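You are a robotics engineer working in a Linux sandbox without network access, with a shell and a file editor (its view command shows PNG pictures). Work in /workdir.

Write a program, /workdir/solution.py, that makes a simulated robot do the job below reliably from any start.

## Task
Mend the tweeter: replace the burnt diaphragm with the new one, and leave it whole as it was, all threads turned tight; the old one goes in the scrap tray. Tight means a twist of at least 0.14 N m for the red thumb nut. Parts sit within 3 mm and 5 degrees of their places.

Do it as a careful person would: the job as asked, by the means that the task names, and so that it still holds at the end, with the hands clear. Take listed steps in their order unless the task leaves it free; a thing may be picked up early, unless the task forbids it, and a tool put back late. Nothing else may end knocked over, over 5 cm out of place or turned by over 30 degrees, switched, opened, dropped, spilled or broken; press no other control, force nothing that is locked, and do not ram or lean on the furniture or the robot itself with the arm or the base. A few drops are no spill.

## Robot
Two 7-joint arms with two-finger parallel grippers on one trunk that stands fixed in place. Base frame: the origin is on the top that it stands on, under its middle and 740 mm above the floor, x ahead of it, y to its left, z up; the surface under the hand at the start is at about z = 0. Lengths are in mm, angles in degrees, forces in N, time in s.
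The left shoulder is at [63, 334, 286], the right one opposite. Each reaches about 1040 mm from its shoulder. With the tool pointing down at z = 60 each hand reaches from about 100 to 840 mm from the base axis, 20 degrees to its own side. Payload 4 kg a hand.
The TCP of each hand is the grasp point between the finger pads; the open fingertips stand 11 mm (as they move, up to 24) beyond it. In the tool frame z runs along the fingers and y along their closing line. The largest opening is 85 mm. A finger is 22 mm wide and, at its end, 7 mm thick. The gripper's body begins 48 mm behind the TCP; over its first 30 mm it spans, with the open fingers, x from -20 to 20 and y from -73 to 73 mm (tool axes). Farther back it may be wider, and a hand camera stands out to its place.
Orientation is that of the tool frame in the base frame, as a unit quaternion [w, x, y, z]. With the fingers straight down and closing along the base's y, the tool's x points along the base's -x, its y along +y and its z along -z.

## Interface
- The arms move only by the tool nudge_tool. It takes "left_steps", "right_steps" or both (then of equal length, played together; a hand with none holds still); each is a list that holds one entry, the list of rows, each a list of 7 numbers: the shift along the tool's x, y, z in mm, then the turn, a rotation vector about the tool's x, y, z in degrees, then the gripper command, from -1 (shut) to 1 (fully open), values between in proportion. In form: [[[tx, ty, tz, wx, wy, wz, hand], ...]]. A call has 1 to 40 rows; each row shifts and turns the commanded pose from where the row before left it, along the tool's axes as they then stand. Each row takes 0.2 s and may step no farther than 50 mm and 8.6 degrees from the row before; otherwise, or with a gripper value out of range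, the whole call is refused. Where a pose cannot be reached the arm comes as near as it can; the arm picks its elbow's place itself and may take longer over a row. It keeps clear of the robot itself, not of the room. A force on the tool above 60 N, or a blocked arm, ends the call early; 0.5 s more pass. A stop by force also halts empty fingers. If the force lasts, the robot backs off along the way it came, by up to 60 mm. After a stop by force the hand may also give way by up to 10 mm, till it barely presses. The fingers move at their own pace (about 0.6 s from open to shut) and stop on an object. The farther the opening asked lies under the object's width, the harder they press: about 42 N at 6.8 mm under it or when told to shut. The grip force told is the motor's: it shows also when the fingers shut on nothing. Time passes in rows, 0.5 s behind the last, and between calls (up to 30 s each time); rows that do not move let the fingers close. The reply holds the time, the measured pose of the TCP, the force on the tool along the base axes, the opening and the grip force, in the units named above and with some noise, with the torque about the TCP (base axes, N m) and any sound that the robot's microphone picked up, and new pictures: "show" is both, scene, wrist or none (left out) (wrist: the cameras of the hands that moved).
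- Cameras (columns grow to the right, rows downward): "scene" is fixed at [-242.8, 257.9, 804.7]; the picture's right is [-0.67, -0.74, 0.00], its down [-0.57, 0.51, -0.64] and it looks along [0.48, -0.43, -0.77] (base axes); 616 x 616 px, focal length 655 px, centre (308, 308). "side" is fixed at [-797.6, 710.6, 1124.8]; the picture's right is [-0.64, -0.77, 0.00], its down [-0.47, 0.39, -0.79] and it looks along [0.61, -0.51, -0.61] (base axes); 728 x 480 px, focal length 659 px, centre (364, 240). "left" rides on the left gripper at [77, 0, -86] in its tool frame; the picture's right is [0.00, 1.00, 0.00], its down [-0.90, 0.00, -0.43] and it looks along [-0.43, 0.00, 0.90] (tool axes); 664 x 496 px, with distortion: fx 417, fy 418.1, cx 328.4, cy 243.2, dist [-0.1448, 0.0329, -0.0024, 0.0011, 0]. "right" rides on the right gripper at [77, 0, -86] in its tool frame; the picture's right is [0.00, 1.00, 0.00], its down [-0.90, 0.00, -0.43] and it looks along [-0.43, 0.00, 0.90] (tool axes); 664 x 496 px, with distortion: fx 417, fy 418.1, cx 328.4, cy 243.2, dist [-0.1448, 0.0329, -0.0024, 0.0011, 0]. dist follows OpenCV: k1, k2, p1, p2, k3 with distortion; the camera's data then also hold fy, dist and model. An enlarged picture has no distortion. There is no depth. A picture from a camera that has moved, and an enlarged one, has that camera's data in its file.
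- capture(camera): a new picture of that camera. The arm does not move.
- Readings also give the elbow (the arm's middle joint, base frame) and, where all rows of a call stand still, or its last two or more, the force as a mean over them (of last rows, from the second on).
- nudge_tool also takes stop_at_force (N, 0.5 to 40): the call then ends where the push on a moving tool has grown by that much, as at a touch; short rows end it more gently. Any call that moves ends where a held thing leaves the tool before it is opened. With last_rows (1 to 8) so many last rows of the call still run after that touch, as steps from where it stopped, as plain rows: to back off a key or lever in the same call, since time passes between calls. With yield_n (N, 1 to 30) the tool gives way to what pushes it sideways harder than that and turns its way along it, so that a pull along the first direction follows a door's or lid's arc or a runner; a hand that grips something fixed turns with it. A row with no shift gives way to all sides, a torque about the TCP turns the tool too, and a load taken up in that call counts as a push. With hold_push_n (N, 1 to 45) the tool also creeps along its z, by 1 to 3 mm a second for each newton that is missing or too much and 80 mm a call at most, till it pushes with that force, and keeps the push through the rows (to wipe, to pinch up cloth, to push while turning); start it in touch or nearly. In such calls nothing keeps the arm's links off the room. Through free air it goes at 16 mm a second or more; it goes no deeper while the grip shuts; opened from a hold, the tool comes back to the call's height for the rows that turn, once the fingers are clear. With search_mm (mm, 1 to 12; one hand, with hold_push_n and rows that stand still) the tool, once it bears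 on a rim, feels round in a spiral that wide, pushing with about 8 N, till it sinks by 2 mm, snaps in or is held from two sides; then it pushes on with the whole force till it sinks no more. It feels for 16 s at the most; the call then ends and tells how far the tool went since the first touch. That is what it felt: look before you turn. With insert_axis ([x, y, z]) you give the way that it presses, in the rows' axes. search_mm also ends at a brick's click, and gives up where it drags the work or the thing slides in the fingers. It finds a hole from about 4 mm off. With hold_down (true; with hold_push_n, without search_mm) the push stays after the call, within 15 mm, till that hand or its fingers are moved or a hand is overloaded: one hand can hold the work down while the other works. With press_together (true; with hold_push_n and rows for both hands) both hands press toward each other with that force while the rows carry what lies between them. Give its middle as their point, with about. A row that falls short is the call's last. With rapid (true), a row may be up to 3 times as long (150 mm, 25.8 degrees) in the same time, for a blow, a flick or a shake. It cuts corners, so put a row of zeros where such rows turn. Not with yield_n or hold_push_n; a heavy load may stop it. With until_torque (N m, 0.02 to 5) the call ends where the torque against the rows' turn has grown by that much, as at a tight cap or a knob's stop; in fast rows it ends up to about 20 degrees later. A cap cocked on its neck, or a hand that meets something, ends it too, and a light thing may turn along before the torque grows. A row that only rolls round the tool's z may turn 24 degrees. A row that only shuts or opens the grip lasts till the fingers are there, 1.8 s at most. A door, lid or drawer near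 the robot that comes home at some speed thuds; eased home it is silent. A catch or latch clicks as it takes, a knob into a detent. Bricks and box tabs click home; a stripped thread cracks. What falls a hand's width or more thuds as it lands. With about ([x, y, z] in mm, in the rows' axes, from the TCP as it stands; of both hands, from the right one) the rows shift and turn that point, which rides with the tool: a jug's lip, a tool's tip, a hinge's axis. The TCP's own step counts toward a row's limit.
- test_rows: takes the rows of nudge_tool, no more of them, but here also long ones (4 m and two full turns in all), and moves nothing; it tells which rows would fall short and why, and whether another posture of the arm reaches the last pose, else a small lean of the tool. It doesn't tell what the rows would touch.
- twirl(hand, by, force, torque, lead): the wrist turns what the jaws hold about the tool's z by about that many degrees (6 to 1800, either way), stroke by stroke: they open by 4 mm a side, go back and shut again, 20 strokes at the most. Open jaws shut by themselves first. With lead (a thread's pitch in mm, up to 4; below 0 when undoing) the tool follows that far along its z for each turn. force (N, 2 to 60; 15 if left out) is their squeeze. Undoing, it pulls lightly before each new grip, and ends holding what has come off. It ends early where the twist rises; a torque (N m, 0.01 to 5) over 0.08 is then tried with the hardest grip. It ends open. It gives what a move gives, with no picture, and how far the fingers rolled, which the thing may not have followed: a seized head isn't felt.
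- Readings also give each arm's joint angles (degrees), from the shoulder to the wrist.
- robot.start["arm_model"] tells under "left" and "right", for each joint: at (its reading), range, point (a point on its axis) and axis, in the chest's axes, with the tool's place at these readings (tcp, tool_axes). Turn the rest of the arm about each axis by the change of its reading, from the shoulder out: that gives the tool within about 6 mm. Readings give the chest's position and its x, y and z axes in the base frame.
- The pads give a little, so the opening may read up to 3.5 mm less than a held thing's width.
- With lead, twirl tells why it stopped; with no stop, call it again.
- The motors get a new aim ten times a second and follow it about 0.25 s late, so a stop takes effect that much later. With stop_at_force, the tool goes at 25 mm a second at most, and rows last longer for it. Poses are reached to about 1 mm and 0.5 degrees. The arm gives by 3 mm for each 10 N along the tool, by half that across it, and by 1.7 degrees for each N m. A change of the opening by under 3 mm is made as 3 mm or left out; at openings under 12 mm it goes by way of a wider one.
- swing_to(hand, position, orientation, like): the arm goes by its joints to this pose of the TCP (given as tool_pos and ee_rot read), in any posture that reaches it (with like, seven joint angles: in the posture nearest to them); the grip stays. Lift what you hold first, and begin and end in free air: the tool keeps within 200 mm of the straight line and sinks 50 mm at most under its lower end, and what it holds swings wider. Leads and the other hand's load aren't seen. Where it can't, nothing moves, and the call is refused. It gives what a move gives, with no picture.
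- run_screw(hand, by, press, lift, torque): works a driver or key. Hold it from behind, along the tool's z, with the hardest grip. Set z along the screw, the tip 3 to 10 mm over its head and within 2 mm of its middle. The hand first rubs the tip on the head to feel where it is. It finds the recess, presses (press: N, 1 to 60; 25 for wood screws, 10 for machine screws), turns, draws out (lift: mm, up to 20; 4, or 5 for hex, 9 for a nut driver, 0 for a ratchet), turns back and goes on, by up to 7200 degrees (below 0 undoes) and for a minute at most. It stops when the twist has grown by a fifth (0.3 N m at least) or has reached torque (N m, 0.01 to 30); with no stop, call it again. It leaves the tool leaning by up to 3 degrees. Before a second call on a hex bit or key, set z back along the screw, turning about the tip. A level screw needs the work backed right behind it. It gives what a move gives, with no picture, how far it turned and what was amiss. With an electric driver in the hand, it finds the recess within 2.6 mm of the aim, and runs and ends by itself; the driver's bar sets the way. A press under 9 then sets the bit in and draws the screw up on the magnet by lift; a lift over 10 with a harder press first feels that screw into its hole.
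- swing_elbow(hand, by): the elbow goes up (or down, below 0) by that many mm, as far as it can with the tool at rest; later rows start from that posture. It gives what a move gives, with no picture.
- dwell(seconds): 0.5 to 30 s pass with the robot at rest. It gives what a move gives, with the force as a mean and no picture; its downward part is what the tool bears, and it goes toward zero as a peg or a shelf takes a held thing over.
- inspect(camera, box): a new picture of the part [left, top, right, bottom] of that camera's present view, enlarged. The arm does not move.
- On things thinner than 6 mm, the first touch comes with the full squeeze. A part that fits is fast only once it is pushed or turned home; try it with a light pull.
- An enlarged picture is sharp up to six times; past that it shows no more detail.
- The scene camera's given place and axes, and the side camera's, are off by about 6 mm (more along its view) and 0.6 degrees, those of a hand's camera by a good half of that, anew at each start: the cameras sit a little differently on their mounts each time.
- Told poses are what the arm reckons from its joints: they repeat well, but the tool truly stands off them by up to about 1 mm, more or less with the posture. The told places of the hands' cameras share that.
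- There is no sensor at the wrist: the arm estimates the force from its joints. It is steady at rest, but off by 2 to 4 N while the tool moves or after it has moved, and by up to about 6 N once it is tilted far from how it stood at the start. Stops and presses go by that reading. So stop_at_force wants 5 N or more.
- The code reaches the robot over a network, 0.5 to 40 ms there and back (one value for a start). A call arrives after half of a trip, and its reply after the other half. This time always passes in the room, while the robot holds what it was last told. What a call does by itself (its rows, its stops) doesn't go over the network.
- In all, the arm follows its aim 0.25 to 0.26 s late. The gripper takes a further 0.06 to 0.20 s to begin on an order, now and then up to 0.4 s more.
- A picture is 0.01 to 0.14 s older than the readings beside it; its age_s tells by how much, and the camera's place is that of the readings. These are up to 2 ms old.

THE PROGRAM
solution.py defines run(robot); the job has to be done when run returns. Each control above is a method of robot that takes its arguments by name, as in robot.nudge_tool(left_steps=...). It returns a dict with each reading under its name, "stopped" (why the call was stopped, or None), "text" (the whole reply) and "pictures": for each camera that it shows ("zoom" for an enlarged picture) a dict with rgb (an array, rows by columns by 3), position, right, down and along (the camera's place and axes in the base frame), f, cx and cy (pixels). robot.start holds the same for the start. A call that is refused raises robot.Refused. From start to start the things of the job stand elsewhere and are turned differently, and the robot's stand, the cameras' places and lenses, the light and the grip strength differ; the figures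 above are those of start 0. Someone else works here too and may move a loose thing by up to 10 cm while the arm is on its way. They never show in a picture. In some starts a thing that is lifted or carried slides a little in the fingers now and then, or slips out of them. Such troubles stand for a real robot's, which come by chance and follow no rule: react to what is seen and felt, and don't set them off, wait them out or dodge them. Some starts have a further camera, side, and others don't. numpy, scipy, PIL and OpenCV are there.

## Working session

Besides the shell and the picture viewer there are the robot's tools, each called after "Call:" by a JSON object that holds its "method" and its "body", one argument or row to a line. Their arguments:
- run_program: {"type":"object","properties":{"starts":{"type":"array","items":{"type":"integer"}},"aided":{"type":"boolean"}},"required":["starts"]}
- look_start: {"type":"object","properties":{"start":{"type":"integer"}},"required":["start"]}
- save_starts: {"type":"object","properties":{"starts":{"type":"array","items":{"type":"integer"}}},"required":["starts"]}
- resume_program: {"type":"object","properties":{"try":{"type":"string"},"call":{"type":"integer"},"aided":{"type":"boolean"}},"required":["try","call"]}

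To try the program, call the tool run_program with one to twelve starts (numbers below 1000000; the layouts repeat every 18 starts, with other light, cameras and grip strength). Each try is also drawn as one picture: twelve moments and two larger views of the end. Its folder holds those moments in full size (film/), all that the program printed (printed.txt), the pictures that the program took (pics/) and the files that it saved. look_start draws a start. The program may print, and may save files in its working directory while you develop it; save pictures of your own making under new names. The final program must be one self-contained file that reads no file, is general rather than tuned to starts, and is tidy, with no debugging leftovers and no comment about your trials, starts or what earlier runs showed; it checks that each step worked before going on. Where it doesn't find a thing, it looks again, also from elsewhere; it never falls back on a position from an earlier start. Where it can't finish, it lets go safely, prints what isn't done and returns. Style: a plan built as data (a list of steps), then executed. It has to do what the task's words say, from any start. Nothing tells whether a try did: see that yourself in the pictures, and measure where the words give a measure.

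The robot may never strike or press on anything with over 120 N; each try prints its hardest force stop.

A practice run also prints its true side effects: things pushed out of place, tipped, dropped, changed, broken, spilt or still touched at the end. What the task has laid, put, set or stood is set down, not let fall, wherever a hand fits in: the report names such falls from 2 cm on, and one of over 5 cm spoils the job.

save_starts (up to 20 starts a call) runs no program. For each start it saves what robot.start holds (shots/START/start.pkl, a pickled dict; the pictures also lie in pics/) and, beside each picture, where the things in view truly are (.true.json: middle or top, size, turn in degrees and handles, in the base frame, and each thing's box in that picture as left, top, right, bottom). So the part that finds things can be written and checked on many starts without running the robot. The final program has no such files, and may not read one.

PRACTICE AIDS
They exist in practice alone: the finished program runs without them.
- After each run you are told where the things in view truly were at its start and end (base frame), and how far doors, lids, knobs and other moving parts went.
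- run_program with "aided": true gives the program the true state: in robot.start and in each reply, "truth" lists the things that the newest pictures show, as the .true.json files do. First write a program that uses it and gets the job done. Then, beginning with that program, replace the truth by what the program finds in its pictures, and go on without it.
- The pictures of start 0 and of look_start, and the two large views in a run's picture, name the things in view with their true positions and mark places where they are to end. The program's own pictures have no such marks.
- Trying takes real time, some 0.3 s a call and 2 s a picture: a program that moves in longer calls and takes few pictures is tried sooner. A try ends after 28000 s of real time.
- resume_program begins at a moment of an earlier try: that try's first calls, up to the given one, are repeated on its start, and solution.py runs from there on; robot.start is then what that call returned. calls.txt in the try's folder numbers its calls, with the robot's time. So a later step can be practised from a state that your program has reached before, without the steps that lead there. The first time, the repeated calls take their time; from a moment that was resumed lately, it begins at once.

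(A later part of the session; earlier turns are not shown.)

Call:
{"method": "run_program", "body": {
  "starts": [226,227,228,229,230,231,232,233,234,235,236,237]
}}

```text
start 226: the program ran to its end; ended at 797 s after 416 calls; force stops 0; side effects: none; picture: runs/021_start226/film.png
truly, at the start (base frame, mm): tweeter magnet middle [213.0, -110.0, 43.0], turned -67.0 degrees; new diaphragm middle [328.0, -268.0, 15.0], turned 0.0 degrees; tweeter cover middle [213.0, -110.0, 75.0], turned -67.0 degrees; red thumb nut middle [232.0, -155.0, 85.0], turned -67.0 degrees; red thumb nut middle [195.0, -64.0, 85.0], turned -67.0 degrees; scrap tray top [277.0, 136.0, 4.0], turned -88.0 degrees; tweeter leaflet middle [560.0, -73.0, 133.0], turned -104.0 degrees; spares board middle [255.0, -307.0, 4.0], turned -79.0 degrees; scrap tray middle [277.0, 136.0, 15.0], turned -88.0 degrees; teal t-shirt middle [381.0, -582.0, 48.0], its own corners (two of the hem, then the upper outer ends) [[373.0, -488.0, 7.0], [400.0, -592.0, 6.0], [252.0, -501.0, 16.0], [440.0, -513.0, 5.0]], the middle of its top edge [349.0, -692.0, 9.0], 12% lying open
truly, at the end (base frame, mm): tweeter magnet middle [214.0, -110.0, 43.0], turned -68.0 degrees; new diaphragm middle [214.0, -110.0, 59.0], turned -8.0 degrees; tweeter cover middle [215.0, -111.0, 75.0], turned 112.0 degrees; red thumb nut middle [233.0, -155.0, 85.0], turned 153.0 degrees; red thumb nut middle [195.0, -65.0, 85.0], turned 109.0 degrees; burnt diaphragm middle [277.0, 134.0, 14.0], turned -41.0 degrees; scrap tray top [277.0, 136.0, 4.0], turned -88.0 degrees; blue shorts middle [103.0, -593.0, 90.0], its own corners (two of the hem, then the upper outer ends) [[123.0, -549.0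, 67.0], [-26.0, -567.0, 25.0], [-7.0, -662.0, 33.0], [136.0, -669.0, 24.0]], the middle of its top edge [35.0, -605.0, 40.0], 18% lying open; scrap tray middle [277.0, 136.0, 15.0], turned -88.0 degrees; spares board middle [255.0, -307.0, 4.0], turned -79.0 degrees; beige shorts middle [101.0, -583.0, 30.0], its own corners (two of the hem, then the upper outer ends) [[109.0, -538.0, 5.0], [-22.0, -548.0, 5.0], [-20.0, -652.0, 9.0], [129.0, -677.0, 6.0]], the middle of its top edge [23.0, -604.0, 5.0], 18% lying open; teal t-shirt middle [381.0, -582.0, 48.0], its own corners (two of the hem, then the upper outer ends) [[373.0, -488.0, 7.0], [400.0, -592.0, 6.0], [252.0, -501.0, 16.0], [440.0, -513.0, 5.0]], the middle of its top edge [349.0, -692.0, 9.0], 12% lying open; tweeter leaflet middle [560.0, -73.0, 133.0], turned -104.0 degrees
1. find the tweeter
2. find the scrap tray
3. have the new diaphragm within reach
4. take off the first nut
5. take off the second nut
6. take off the cover
7. take off the clamp ring
8. put the burnt diaphragm in the scrap tray
9. seat the new diaphragm
10. put the clamp ring back
11. put the cover back
12. screw the first nut tight
13. screw the second nut tight
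14. see that the burnt diaphragm is still in the tray
15. draw the hand back
The tweeter is mended.

start 227: the program ran to its end; ended at 749 s after 406 calls; force stops 0; side effects: none; picture: runs/021_start227/film.png
truly, at the start (base frame, mm): tweeter magnet middle [429.0, -95.0, 43.0], turned -59.0 degrees; new diaphragm middle [598.0, -71.0, 16.0], turned 10.0 degrees; tweeter cover middle [429.0, -95.0, 75.0], turned -59.0 degrees; red thumb nut middle [455.0, -137.0, 85.0], turned -59.0 degrees; red thumb nut middle [404.0, -53.0, 85.0], turned -59.0 degrees; scrap tray top [232.0, -83.0, 4.0], turned -2.0 degrees; tweeter leaflet middle [451.0, 162.0, 133.0], turned -18.0 degrees; scrap tray middle [232.0, -83.0, 15.0], turned -2.0 degrees
truly, at the end (base frame, mm): tweeter magnet middle [429.0, -95.0, 43.0], turned -59.0 degrees; new diaphragm middle [428.0, -95.0, 60.0], turned 105.0 degrees; tweeter cover middle [428.0, -95.0, 75.0], turned -58.0 degrees; red thumb nut middle [454.0, -137.0, 85.0], turned 143.0 degrees; red thumb nut middle [403.0, -53.0, 85.0], turned 130.0 degrees; burnt diaphragm middle [227.0, -82.0, 14.0], turned -124.0 degrees; scrap tray top [232.0, -83.0, 4.0], turned -2.0 degrees; cable reeler supply drum middle [220.0, 630.0, 290.0], turned to 0.0 degrees (shut 0.0, open 360.0); scrap tray middle [232.0, -83.0, 15.0], turned -2.0 degrees; tweeter leaflet middle [451.0, 162.0, 133.0], turned -18.0 degrees; cable reeler crank middle [656.0, 630.0, 302.0], turned to 0.0 degrees (shut 0.0, open 360.0); spares board middle [653.0, -143.0, 4.0], turned -21.0 degrees
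truly, parts that move: cable reeler supply drum turns from 0 (shut) to 360 (open) degrees: 0 at the start, 0 to 0 on the way, 0 at the end; cable reeler crank turns from 0 (shut) to 360 (open) degrees: 0 at the start, 0 to 0 on the way, 0 at the end
1. find the tweeter
2. find the scrap tray
3. have the new diaphragm within reach
4. take off the first nut
5. take off the second nut
6. take off the cover
7. take off the clamp ring
8. put the burnt diaphragm in the scrap tray
9. seat the new diaphragm
10. put the clamp ring back
11. put the cover back
12. screw the first nut tight
13. screw the second nut tight
14. see that the burnt diaphragm is still in the tray
15. draw the hand back
The tweeter is mended.

start 228: the program ran to its end; ended at 826 s after 425 calls; force stops 0; side effects: none; picture: runs/021_start228/film.png
truly, at the start (base frame, mm): tweeter magnet middle [234.0, -159.0, 43.0], turned -104.0 degrees; new diaphragm middle [237.0, -382.0, 18.0], turned -11.0 degrees; tweeter cover middle [234.0, -159.0, 75.0], turned -104.0 degrees; red thumb nut middle [223.0, -207.0, 85.0], turned -104.0 degrees; red thumb nut middle [246.0, -111.0, 85.0], turned -104.0 degrees; scrap tray top [277.0, 154.0, 4.0], turned -68.0 degrees; tweeter leaflet middle [507.0, -36.0, 133.0], turned -83.0 degrees; spares board middle [262.0, -340.0, 4.0], turned -93.0 degrees; teal t-shirt middle [380.0, -582.0, 48.0], its own corners (two of the hem, then the upper outer ends) [[372.0, -488.0, 7.0], [400.0, -592.0, 6.0], [251.0, -501.0, 16.0], [440.0, -513.0, 5.0]], the middle of its top edge [348.0, -692.0, 9.0], 12% lying open; scrap tray middle [277.0, 154.0, 15.0], turned -68.0 degrees
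truly, at the end (base frame, mm): tweeter magnet middle [235.0, -160.0, 43.0], turned -104.0 degrees; new diaphragm middle [234.0, -160.0, 60.0], turned -33.0 degrees; tweeter cover middle [235.0, -160.0, 75.0], turned -104.0 degrees; red thumb nut middle [223.0, -208.0, 85.0], turned 100.0 degrees; red thumb nut middle [246.0, -112.0, 85.0], turned 84.0 degrees; burnt diaphragm middle [278.0, 150.0, 14.0], turned -25.0 degrees; scrap tray top [277.0, 154.0, 4.0], turned -68.0 degrees; blue shorts middle [103.0, -593.0, 90.0], its own corners (two of the hem, then the upper outer ends) [[123.0, -549.0, 67.0], [-26.0, -567.0, 25.0], [-7.0, -662.0, 33.0], [136.0, -669.0, 24.0]], the middle of its top edge [35.0, -605.0, 40.0], 18% lying open; tweeter leaflet middle [507.0, -36.0, 133.0], turned -83.0 degrees; spares board middle [262.0, -340.0, 4.0], turned -93.0 degrees; scrap tray middle [277.0, 154.0, 15.0], turned -68.0 degrees; beige shorts middle [100.0, -584.0, 30.0], its own corners (two of the hem, then the upper outer ends) [[109.0, -538.0, 5.0], [-23.0, -548.0, 5.0], [-20.0, -652.0, 9.0], [129.0, -677.0, 6.0]], the middle of its top edge [23.0, -604.0, 5.0], 18% lying open; teal t-shirt middle [380.0, -582.0, 48.0], its own corners (two of the hem, then the upper outer ends) [[372.0, -488.0, 7.0], [400.0, -592.0, 6.0], [251.0, -501.0, 16.0], [440.0, -513.0, 5.0]], the middle of its top edge [348.0, -692.0, 9.0], 12% lying open
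1. find the tweeter
2. find the scrap tray
3. have the new diaphragm within reach
4. take off the first nut
5. take off the second nut
6. take off the cover
7. take off the clamp ring
8. put the burnt diaphragm in the scrap tray
9. seat the new diaphragm
10. put the clamp ring back
11. put the cover back
12. screw the first nut tight
13. screw the second nut tight
14. see that the burnt diaphragm is still in the tray
15. draw the hand back
The tweeter is mended.

start 229: the program ran to its end; ended at 756 s after 407 calls; force stops 0; side effects: none; picture: runs/021_start229/film.png
truly, at the start (base frame, mm): tweeter magnet middle [479.0, -47.0, 43.0], turned 31.0 degrees; new diaphragm middle [716.0, -148.0, 18.0], turned 58.0 degrees; tweeter cover middle [479.0, -47.0, 75.0], turned 31.0 degrees; red thumb nut middle [521.0, -22.0, 85.0], turned 31.0 degrees; red thumb nut middle [437.0, -71.0, 85.0], turned 31.0 degrees; scrap tray top [188.0, -107.0, 4.0], turned 3.0 degrees; tweeter leaflet middle [411.0, 202.0, 133.0], turned 16.0 degrees; scrap tray middle [188.0, -107.0, 15.0], turned 3.0 degrees
truly, at the end (base frame, mm): tweeter magnet middle [478.0, -45.0, 43.0], turned 30.0 degrees; new diaphragm middle [478.0, -45.0, 60.0], turned 75.0 degrees; tweeter cover middle [479.0, -44.0, 75.0], turned 30.0 degrees; red thumb nut middle [521.0, -20.0, 85.0], turned -141.0 degrees; red thumb nut middle [436.0, -70.0, 85.0], turned -116.0 degrees; burnt diaphragm middle [190.0, -108.0, 14.0], turned 44.0 degrees; scrap tray top [188.0, -107.0, 4.0], turned 3.0 degrees; cable reeler supply drum middle [220.0, 630.0, 290.0], turned to 0.0 degrees (shut 0.0, open 360.0); tweeter leaflet middle [411.0, 202.0, 133.0], turned 16.0 degrees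; cable reeler crank middle [656.0, 630.0, 302.0], turned to 0.0 degrees (shut 0.0, open 360.0); scrap tray middle [188.0, -107.0, 15.0], turned 3.0 degrees; spares board middle [670.0, -95.0, 4.0], turned 0.0 degrees
truly, parts that move: cable reeler supply drum turns from 0 (shut) to 360 (open) degrees: 0 at the start, 0 to 0 on the way, 0 at the end; cable reeler crank turns from 0 (shut) to 360 (open) degrees: 0 at the start, 0 to 0 on the way, 0 at the end
1. find the tweeter
2. find the scrap tray
3. have the new diaphragm within reach
4. take off the first nut
5. take off the second nut
6. take off the cover
7. take off the clamp ring
8. put the burnt diaphragm in the scrap tray
9. seat the new diaphragm
10. put the clamp ring back
11. put the cover back
12. screw the first nut tight
13. screw the second nut tight
14. see that the burnt diaphragm is still in the tray
15. draw the hand back
The tweeter is mended.

start 230: the program ran to its end; ended at 756 s after 406 calls; force stops 0; side effects: none; picture: runs/021_start230/film.png
truly, at the start (base frame, mm): tweeter magnet middle [177.0, -23.0, 43.0], turned -97.0 degrees; new diaphragm middle [286.0, -308.0, 18.0], turned 113.0 degrees; tweeter cover middle [177.0, -23.0, 75.0], turned -97.0 degrees; red thumb nut middle [171.0, -72.0, 85.0], turned -97.0 degrees; red thumb nut middle [183.0, 25.0, 85.0], turned -97.0 degrees; scrap tray top [251.0, 144.0, 4.0], turned -92.0 degrees; tweeter leaflet middle [520.0, -73.0, 133.0], turned -80.0 degrees; scrap tray middle [251.0, 144.0, 15.0], turned -92.0 degrees; spares board middle [280.0, -358.0, 4.0], turned -85.0 degrees
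truly, at the end (base frame, mm): tweeter magnet middle [176.0, -24.0, 43.0], turned -98.0 degrees; new diaphragm middle [175.0, -24.0, 59.0], turned 83.0 degrees; tweeter cover middle [176.0, -24.0, 75.0], turned -99.0 degrees; red thumb nut middle [168.0, -72.0, 85.0], turned 73.0 degrees; red thumb nut middle [183.0, 25.0, 85.0], turned 82.0 degrees; burnt diaphragm middle [250.0, 144.0, 14.0], turned -44.0 degrees; scrap tray top [251.0, 144.0, 4.0], turned -92.0 degrees; scrap tray middle [251.0, 144.0, 15.0], turned -92.0 degrees; blue shorts middle [103.0, -593.0, 90.0], its own corners (two of the hem, then the upper outer ends) [[123.0, -549.0, 67.0], [-26.0, -567.0, 25.0], [-7.0, -662.0, 33.0], [136.0, -669.0, 24.0]], the middle of its top edge [35.0, -605.0, 40.0], 18% lying open; tweeter leaflet middle [520.0, -73.0, 133.0], turned -80.0 degrees; beige shorts middle [101.0, -583.0, 30.0], its own corners (two of the hem, then the upper outer ends) [[109.0, -538.0, 5.0], [-22.0, -548.0, 5.0], [-20.0, -652.0, 9.0], [129.0, -677.0, 6.0]], the middle of its top edge [23.0, -604.0, 5.0], 18% lying open; teal t-shirt middle [381.0, -582.0, 48.0], its own corners (two of the hem, then the upper outer ends) [[373.0, -488.0, 7.0], [400.0, -592.0, 6.0], [252.0, -501.0, 16.0], [440.0, -513.0, 5.0]], the middle of its top edge [349.0, -692.0, 9.0], 12% lying open
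1. find the tweeter
2. find the scrap tray
3. have the new diaphragm within reach
4. take off the first nut
5. take off the second nut
6. take off the cover
7. take off the clamp ring
8. put the burnt diaphragm in the scrap tray
9. seat the new diaphragm
10. put the clamp ring back
11. put the cover back
12. screw the first nut tight
13. screw the second nut tight
14. see that the burnt diaphragm is still in the tray
15. draw the hand back
The tweeter is mended.

start 231: the program ran to its end; ended at 752 s after 406 calls; force stops 0; side effects: none; picture: runs/021_start231/film.png
truly, at the start (base frame, mm): tweeter magnet middle [418.0, -41.0, 43.0], turned 37.0 degrees; new diaphragm middle [614.0, -20.0, 15.0], turned -167.0 degrees; tweeter cover middle [418.0, -41.0, 75.0], turned 37.0 degrees; red thumb nut middle [458.0, -11.0, 85.0], turned 37.0 degrees; red thumb nut middle [379.0, -70.0, 85.0], turned 37.0 degrees; scrap tray top [187.0, -113.0, 4.0], turned -25.0 degrees; tweeter leaflet middle [404.0, 166.0, 133.0], turned 0.0 degrees; spares board middle [698.0, -67.0, 4.0], turned 11.0 degrees
truly, at the end (base frame, mm): tweeter magnet middle [418.0, -40.0, 43.0], turned 37.0 degrees; new diaphragm middle [418.0, -41.0, 60.0], turned -159.0 degrees; tweeter cover middle [418.0, -39.0, 75.0], turned 37.0 degrees; red thumb nut middle [457.0, -11.0, 85.0], turned -131.0 degrees; red thumb nut middle [379.0, -70.0, 85.0], turned -112.0 degrees; burnt diaphragm middle [193.0, -100.0, 14.0], turned 69.0 degrees; scrap tray top [187.0, -113.0, 4.0], turned -25.0 degrees; cable reeler supply drum middle [220.0, 630.0, 290.0], turned to 0.0 degrees (shut 0.0, open 360.0); tweeter leaflet middle [404.0, 166.0, 133.0], turned 0.0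 degrees; scrap tray middle [187.0, -113.0, 15.0], turned -25.0 degrees; cable reeler crank middle [656.0, 630.0, 302.0], turned to 0.0 degrees (shut 0.0, open 360.0)
truly, parts that move: cable reeler supply drum turns from 0 (shut) to 360 (open) degrees: 0 at the start, 0 to 0 on the way, 0 at the end; cable reeler crank turns from 0 (shut) to 360 (open) degrees: 0 at the start, 0 to 0 on the way, 0 at the end
1. find the tweeter
2. find the scrap tray
3. have the new diaphragm within reach
4. take off the first nut
5. take off the second nut
6. take off the cover
7. take off the clamp ring
8. put the burnt diaphragm in the scrap tray
9. seat the new diaphragm
10. put the clamp ring back
11. put the cover back
12. screw the first nut tight
13. screw the second nut tight
14. see that the burnt diaphragm is still in the tray
15. draw the hand back
The tweeter is mended.

start 232: the program ran to its end; ended at 764 s after 409 calls; force stops 0; side effects: none; picture: runs/021_start232/film.png
truly, at the start (base frame, mm): tweeter magnet middle [205.0, -33.0, 43.0], turned -123.0 degrees; new diaphragm middle [320.0, -255.0, 18.0], turned 53.0 degrees; tweeter cover middle [205.0, -33.0, 75.0], turned -123.0 degrees; red thumb nut middle [178.0, -75.0, 85.0], turned -123.0 degrees; red thumb nut middle [231.0, 8.0, 85.0], turned -123.0 degrees; scrap tray top [265.0, 170.0, 4.0], turned -92.0 degrees; tweeter leaflet middle [533.0, -101.0, 133.0], turned -73.0 degrees; spares board middle [253.0, -284.0, 4.0], turned -102.0 degrees; scrap tray middle [265.0, 170.0, 15.0], turned -92.0 degrees
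truly, at the end (base frame, mm): tweeter magnet middle [204.0, -33.0, 43.0], turned -122.0 degrees; new diaphragm middle [204.0, -33.0, 59.0], turned -2.0 degrees; tweeter cover middle [203.0, -33.0, 75.0], turned -122.0 degrees; red thumb nut middle [178.0, -75.0, 85.0], turned 86.0 degrees; red thumb nut middle [230.0, 8.0, 85.0], turned 59.0 degrees; burnt diaphragm middle [271.0, 168.0, 14.0], turned -25.0 degrees; scrap tray top [265.0, 170.0, 4.0], turned -92.0 degrees; scrap tray middle [265.0, 170.0, 15.0], turned -92.0 degrees; blue shorts middle [103.0, -593.0, 90.0], its own corners (two of the hem, then the upper outer ends) [[123.0, -549.0, 67.0], [-26.0, -567.0, 25.0], [-7.0, -662.0, 33.0], [136.0, -669.0, 24.0]], the middle of its top edge [35.0, -605.0, 40.0], 18% lying open; beige shorts middle [101.0, -583.0, 30.0], its own corners (two of the hem, then the upper outer ends) [[109.0, -538.0, 5.0], [-22.0, -548.0, 5.0], [-20.0, -652.0, 9.0], [129.0, -677.0, 6.0]], the middle of its top edge [23.0, -604.0, 5.0], 18% lying open; teal t-shirt middle [381.0, -582.0, 48.0], its own corners (two of the hem, then the upper outer ends) [[373.0, -488.0, 7.0], [400.0, -592.0, 6.0], [252.0, -501.0, 16.0], [440.0, -513.0, 5.0]], the middle of its top edge [349.0, -692.0, 9.0], 12% lying open; spares board middle [253.0, -284.0, 4.0], turned -102.0 degrees
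1. find the tweeter
2. find the scrap tray
3. have the new diaphragm within reach
4. take off the first nut
5. take off the second nut
6. take off the cover
7. take off the clamp ring
8. put the burnt diaphragm in the scrap tray
  the burnt diaphragm slipped out of the fingers
9. seat the new diaphragm
10. put the clamp ring back
11. put the cover back
12. screw the first nut tight
13. screw the second nut tight
14. see that the burnt diaphragm is still in the tray
15. draw the hand back
The tweeter is mended.

start 233: the program ran to its end; ended at 795 s after 424 calls; force stops 0; side effects: none; picture: runs/021_start233/film.png
truly, at the start (base frame, mm): tweeter magnet middle [423.0, -222.0, 43.0], turned -34.0 degrees; new diaphragm middle [638.0, -52.0, 18.0], turned 48.0 degrees; tweeter cover middle [423.0, -222.0, 75.0], turned -34.0 degrees; red thumb nut middle [463.0, -249.0, 85.0], turned -34.0 degrees; red thumb nut middle [382.0, -194.0, 85.0], turned -34.0 degrees; scrap tray top [232.0, -82.0, 4.0], turned -5.0 degrees; tweeter leaflet middle [459.0, 172.0, 133.0], turned 14.0 degrees; spares board middle [680.0, -98.0, 4.0], turned -5.0 degrees; scrap tray middle [232.0, -82.0, 15.0], turned -5.0 degrees
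truly, at the end (base frame, mm): tweeter magnet middle [422.0, -221.0, 43.0], turned -35.0 degrees; new diaphragm middle [422.0, -221.0, 60.0], turned -12.0 degrees; tweeter cover middle [422.0, -220.0, 75.0], turned -35.0 degrees; red thumb nut middle [463.0, -249.0, 85.0], turned 178.0 degrees; red thumb nut middle [382.0, -193.0, 85.0], turned 149.0 degrees; burnt diaphragm middle [231.0, -78.0, 14.0], turned 55.0 degrees; scrap tray top [232.0, -82.0, 4.0], turned -5.0 degrees; cable reeler supply drum middle [220.0, 630.0, 290.0], turned to 0.0 degrees (shut 0.0, open 360.0); scrap tray middle [232.0, -82.0, 15.0], turned -5.0 degrees; cable reeler crank middle [656.0, 630.0, 302.0], turned to 0.0 degrees (shut 0.0, open 360.0)
truly, parts that move: cable reeler supply drum turns from 0 (shut) to 360 (open) degrees: 0 at the start, 0 to 0 on the way, 0 at the end; cable reeler crank turns from 0 (shut) to 360 (open) degrees: 0 at the start, 0 to 0 on the way, 0 at the end
1. find the tweeter
2. find the scrap tray
3. have the new diaphragm within reach
4. take off the first nut
5. take off the second nut
6. take off the cover
7. take off the clamp ring
8. put the burnt diaphragm in the scrap tray
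9. seat the new diaphragm
10. put the clamp ring back
11. put the cover back
12. screw the first nut tight
13. screw the second nut tight
14. see that the burnt diaphragm is still in the tray
15. draw the hand back
The tweeter is mended.

start 234: the program ran to its end; ended at 826 s after 453 calls; force stops 0; side effects: none; picture: runs/021_start234/film.png
truly, at the start (base frame, mm): tweeter magnet middle [172.0, -103.0, 43.0], turned -114.0 degrees; new diaphragm middle [213.0, -371.0, 18.0], turned -137.0 degrees; tweeter cover middle [172.0, -103.0, 75.0], turned -114.0 degrees; red thumb nut middle [152.0, -148.0, 85.0], turned -114.0 degrees; red thumb nut middle [192.0, -58.0, 85.0], turned -114.0 degrees; scrap tray top [205.0, 139.0, 4.0], turned -117.0 degrees; tweeter leaflet middle [476.0, -6.0, 133.0], turned -78.0 degrees; teal t-shirt middle [380.0, -582.0, 48.0], its own corners (two of the hem, then the upper outer ends) [[372.0, -488.0, 7.0], [400.0, -592.0, 6.0], [251.0, -501.0, 16.0], [440.0, -513.0, 5.0]], the middle of its top edge [348.0, -692.0, 9.0], 12% lying open; spares board middle [229.0, -302.0, 4.0], turned -80.0 degrees; blue shorts middle [103.0, -593.0, 90.0], its own corners (two of the hem, then the upper outer ends) [[123.0, -549.0, 67.0], [-26.0, -567.0, 25.0], [-7.0, -662.0, 33.0], [136.0, -669.0, 24.0]], the middle of its top edge [35.0, -605.0, 40.0], 18% lying open; wash crate middle [218.0, -700.0, 25.0], turned -90.0 degrees; cable reeler supply drum middle [980.0, 130.0, 290.0], turned to 0.0 degrees (shut 0.0, open 360.0); scrap tray middle [205.0, 139.0, 15.0], turned -117.0 degrees
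truly, at the end (base frame, mm): tweeter magnet middle [173.0, -103.0, 43.0], turned -114.0 degrees; new diaphragm middle [173.0, -103.0, 59.0], turned -114.0 degrees; tweeter cover middle [173.0, -104.0, 75.0], turned -115.0 degrees; red thumb nut middle [153.0, -148.0, 85.0], turned 98.0 degrees; red thumb nut middle [193.0, -58.0, 85.0], turned 81.0 degrees; burnt diaphragm middle [208.0, 123.0, 14.0], turned -53.0 degrees; scrap tray top [205.0, 139.0, 4.0], turned -117.0 degrees; scrap tray middle [205.0, 139.0, 15.0], turned -117.0 degrees; blue shorts middle [103.0, -593.0, 90.0], its own corners (two of the hem, then the upper outer ends) [[123.0, -549.0, 67.0], [-26.0, -567.0, 25.0], [-7.0, -662.0, 33.0], [136.0, -669.0, 24.0]], the middle of its top edge [35.0, -605.0, 40.0], 18% lying open; tweeter leaflet middle [476.0, -6.0, 133.0], turned -78.0 degrees; spares board middle [229.0, -302.0, 4.0], turned -80.0 degrees; beige shorts middle [100.0, -584.0, 30.0], its own corners (two of the hem, then the upper outer ends) [[109.0, -538.0, 5.0], [-23.0, -548.0, 5.0], [-20.0, -652.0, 9.0], [129.0, -677.0, 6.0]], the middle of its top edge [23.0, -604.0, 5.0], 18% lying open; teal t-shirt middle [380.0, -582.0, 48.0], its own corners (two of the hem, then the upper outer ends) [[372.0, -488.0, 7.0], [400.0, -592.0, 6.0], [251.0, -501.0, 16.0], [440.0, -513.0, 5.0]], the middle of its top edge [348.0, -692.0, 9.0], 12% lying open
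truly, parts that move: cable reeler supply drum turns from 0 (shut) to 360 (open) degrees: 0 at the start, 0 to 0 on the way, 0 at the end
1. find the tweeter
  swing_to was refused: it found no way there; nothing moved
2. find the scrap tray
3. have the new diaphragm within reach
4. take off the first nut
5. take off the second nut
6. take off the cover
7. take off the clamp ring
8. put the burnt diaphragm in the scrap tray
9. seat the new diaphragm
10. put the clamp ring back
11. put the cover back
12. screw the first nut tight
13. screw the second nut tight
14. see that the burnt diaphragm is still in the tray
15. draw the hand back
The tweeter is mended.

start 235: the program ran to its end; ended at 838 s after 434 calls; force stops 0; side effects: none; picture: runs/021_start235/film.png
truly, at the start (base frame, mm): tweeter magnet middle [371.0, -168.0, 43.0], turned -30.0 degrees; new diaphragm middle [605.0, -75.0, 18.0], turned -95.0 degrees; tweeter cover middle [371.0, -168.0, 75.0], turned -30.0 degrees; red thumb nut middle [414.0, -192.0, 85.0], turned -30.0 degrees; red thumb nut middle [329.0, -143.0, 85.0], turned -30.0 degrees; scrap tray top [136.0, -124.0, 4.0], turned -17.0 degrees; tweeter leaflet middle [355.0, 141.0, 133.0], turned 15.0 degrees; spares board middle [574.0, -109.0, 4.0], turned -3.0 degrees
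truly, at the end (base frame, mm): tweeter magnet middle [372.0, -168.0, 43.0], turned -30.0 degrees; new diaphragm middle [372.0, -168.0, 59.0], turned -155.0 degrees; tweeter cover middle [372.0, -168.0, 75.0], turned -30.0 degrees; red thumb nut middle [414.0, -193.0, 85.0], turned 171.0 degrees; red thumb nut middle [329.0, -143.0, 85.0], turned 158.0 degrees; burnt diaphragm middle [139.0, -126.0, 14.0], turned 63.0 degrees; scrap tray top [136.0, -124.0, 4.0], turned -17.0 degrees; cable reeler supply drum middle [170.0, 630.0, 290.0], turned to 0.0 degrees (shut 0.0, open 360.0); cable reeler crank middle [606.0, 630.0, 302.0], turned to 0.0 degrees (shut 0.0, open 360.0); scrap tray middle [136.0, -124.0, 15.0], turned -17.0 degrees; tweeter leaflet middle [355.0, 141.0, 133.0], turned 15.0 degrees; spares board middle [574.0, -109.0, 4.0], turned -3.0 degrees
truly, parts that move: cable reeler supply drum turns from 0 (shut) to 360 (open) degrees: 0 at the start, 0 to 0 on the way, 0 at the end; cable reeler crank turns from 0 (shut) to 360 (open) degrees: 0 at the start, 0 to 0 on the way, 0 at the end
1. find the tweeter
2. find the scrap tray
3. have the new diaphragm within reach
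4. take off the first nut
5. take off the second nut
6. take off the cover
7. take off the clamp ring
8. put the burnt diaphragm in the scrap tray
9. seat the new diaphragm
  the jaws did not close on the new diaphragm
10. put the clamp ring back
11. put the cover back
12. screw the first nut tight
13. screw the second nut tight
14. see that the burnt diaphragm is still in the tray
15. draw the hand back
The tweeter is mended.

start 236: the program ran to its end; ended at 769 s after 406 calls; force stops 0; side effects: none; picture: runs/021_start236/film.png
truly, at the start (base frame, mm): tweeter magnet middle [396.0, -60.0, 43.0], turned -59.0 degrees; new diaphragm middle [635.0, -45.0, 18.0], turned 85.0 degrees; tweeter cover middle [396.0, -60.0, 75.0], turned -59.0 degrees; red thumb nut middle [422.0, -102.0, 85.0], turned -59.0 degrees; red thumb nut middle [370.0, -18.0, 85.0], turned -59.0 degrees; scrap tray top [176.0, -116.0, 4.0], turned -20.0 degrees; tweeter leaflet middle [449.0, 158.0, 133.0], turned -4.0 degrees; spares board middle [688.0, -59.0, 4.0], turned 0.0 degrees; scrap tray middle [176.0, -116.0, 15.0], turned -20.0 degrees
truly, at the end (base frame, mm): tweeter magnet middle [397.0, -60.0, 43.0], turned -59.0 degrees; new diaphragm middle [397.0, -60.0, 59.0], turned -179.0 degrees; tweeter cover middle [397.0, -60.0, 75.0], turned -59.0 degrees; red thumb nut middle [422.0, -102.0, 85.0], turned 151.0 degrees; red thumb nut middle [371.0, -18.0, 85.0], turned 136.0 degrees; burnt diaphragm middle [182.0, -104.0, 14.0], turned -109.0 degrees; scrap tray top [176.0, -116.0, 4.0], turned -20.0 degrees; cable reeler supply drum middle [220.0, 630.0, 290.0], turned to 0.0 degrees (shut 0.0, open 360.0); scrap tray middle [176.0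, -116.0, 15.0], turned -20.0 degrees; tweeter leaflet middle [449.0, 158.0, 133.0], turned -4.0 degrees
truly, parts that move: cable reeler supply drum turns from 0 (shut) to 360 (open) degrees: 0 at the start, 0 to 0 on the way, 0 at the end
1. find the tweeter
2. find the scrap tray
3. have the new diaphragm within reach
4. take off the first nut
5. take off the second nut
6. take off the cover
7. take off the clamp ring
8. put the burnt diaphragm in the scrap tray
9. seat the new diaphragm
10. put the clamp ring back
11. put the cover back
12. screw the first nut tight
13. screw the second nut tight
14. see that the burnt diaphragm is still in the tray
15. draw the hand back
The tweeter is mended.

start 237: the program ran to its end; ended at 744 s after 406 calls; force stops 0; side effects: none; picture: runs/021_start237/film.png
truly, at the start (base frame, mm): tweeter magnet middle [409.0, -186.0, 43.0], turned 9.0 degrees; new diaphragm middle [568.0, -106.0, 18.0], turned -143.0 degrees; tweeter cover middle [409.0, -186.0, 75.0], turned 9.0 degrees; red thumb nut middle [458.0, -179.0, 85.0], turned 9.0 degrees; red thumb nut middle [361.0, -194.0, 85.0], turned 9.0 degrees; scrap tray top [146.0, -101.0, 4.0], turned 10.0 degrees; tweeter leaflet middle [338.0, 136.0, 133.0], turned 1.0 degrees; spares board middle [623.0, -132.0, 4.0], turned 5.0 degrees
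truly, at the end (base frame, mm): tweeter magnet middle [409.0, -185.0, 43.0], turned 7.0 degrees; new diaphragm middle [408.0, -185.0, 60.0], turned -160.0 degrees; tweeter cover middle [409.0, -185.0, 75.0], turned 6.0 degrees; red thumb nut middle [457.0, -179.0, 85.0], turned -160.0 degrees; red thumb nut middle [360.0, -191.0, 85.0], turned -142.0 degrees; burnt diaphragm middle [146.0, -89.0, 14.0], turned 70.0 degrees; scrap tray top [146.0, -101.0, 4.0], turned 10.0 degrees; cable reeler crank middle [606.0, 630.0, 302.0], turned to 0.0 degrees (shut 0.0, open 360.0); scrap tray middle [146.0, -101.0, 15.0], turned 10.0 degrees; spares board middle [623.0, -132.0, 4.0], turned 5.0 degrees; tweeter leaflet middle [338.0, 136.0, 133.0], turned 1.0 degrees
truly, parts that move: cable reeler crank turns from 0 (shut) to 360 (open) degrees: 0 at the start, 0 to 0 on the way, 0 at the end
1. find the tweeter
2. find the scrap tray
3. have the new diaphragm within reach
4. take off the first nut
5. take off the second nut
6. take off the cover
7. take off the clamp ring
8. put the burnt diaphragm in the scrap tray
9. seat the new diaphragm
10. put the clamp ring back
11. put the cover back
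12. screw the first nut tight
13. screw the second nut tight
14. see that the burnt diaphragm is still in the tray
15. draw the hand back
The tweeter is mended.
```

```bash
cd /workdir; cmp solution.py bak/v8/final.py && echo same; wc -l solution.py src/*; ls runs | tail -15; cat runs/021_start226/printed.txt
```

```text
same
  1687 solution.py
   105 src/a_geom.py
   124 src/b_shapes.py
   265 src/c_view.py
   109 src/d_find.py
   227 src/e_arm.py
   111 src/f_bench.py
   479 src/g_job.py
   267 src/h_steps.py
    85 src/z_dev.py
  3459 total
020_start133
020_start135
020_start137
021_start226
021_start227
021_start228
021_start229
021_start230
021_start231
021_start232
021_start233
021_start234
021_start235
021_start236
021_start237
1. find the tweeter
2. find the scrap tray
3. have the new diaphragm within reach
4. take off the first nut
5. take off the second nut
6. take off the cover
7. take off the clamp ring
8. put the burnt diaphragm in the scrap tray
9. seat the new diaphragm
10. put the clamp ring back
11. put the cover back
12. screw the first nut tight
13. screw the second nut tight
14. see that the burnt diaphragm is still in the tray
15. draw the hand back
The tweeter is mended.
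```

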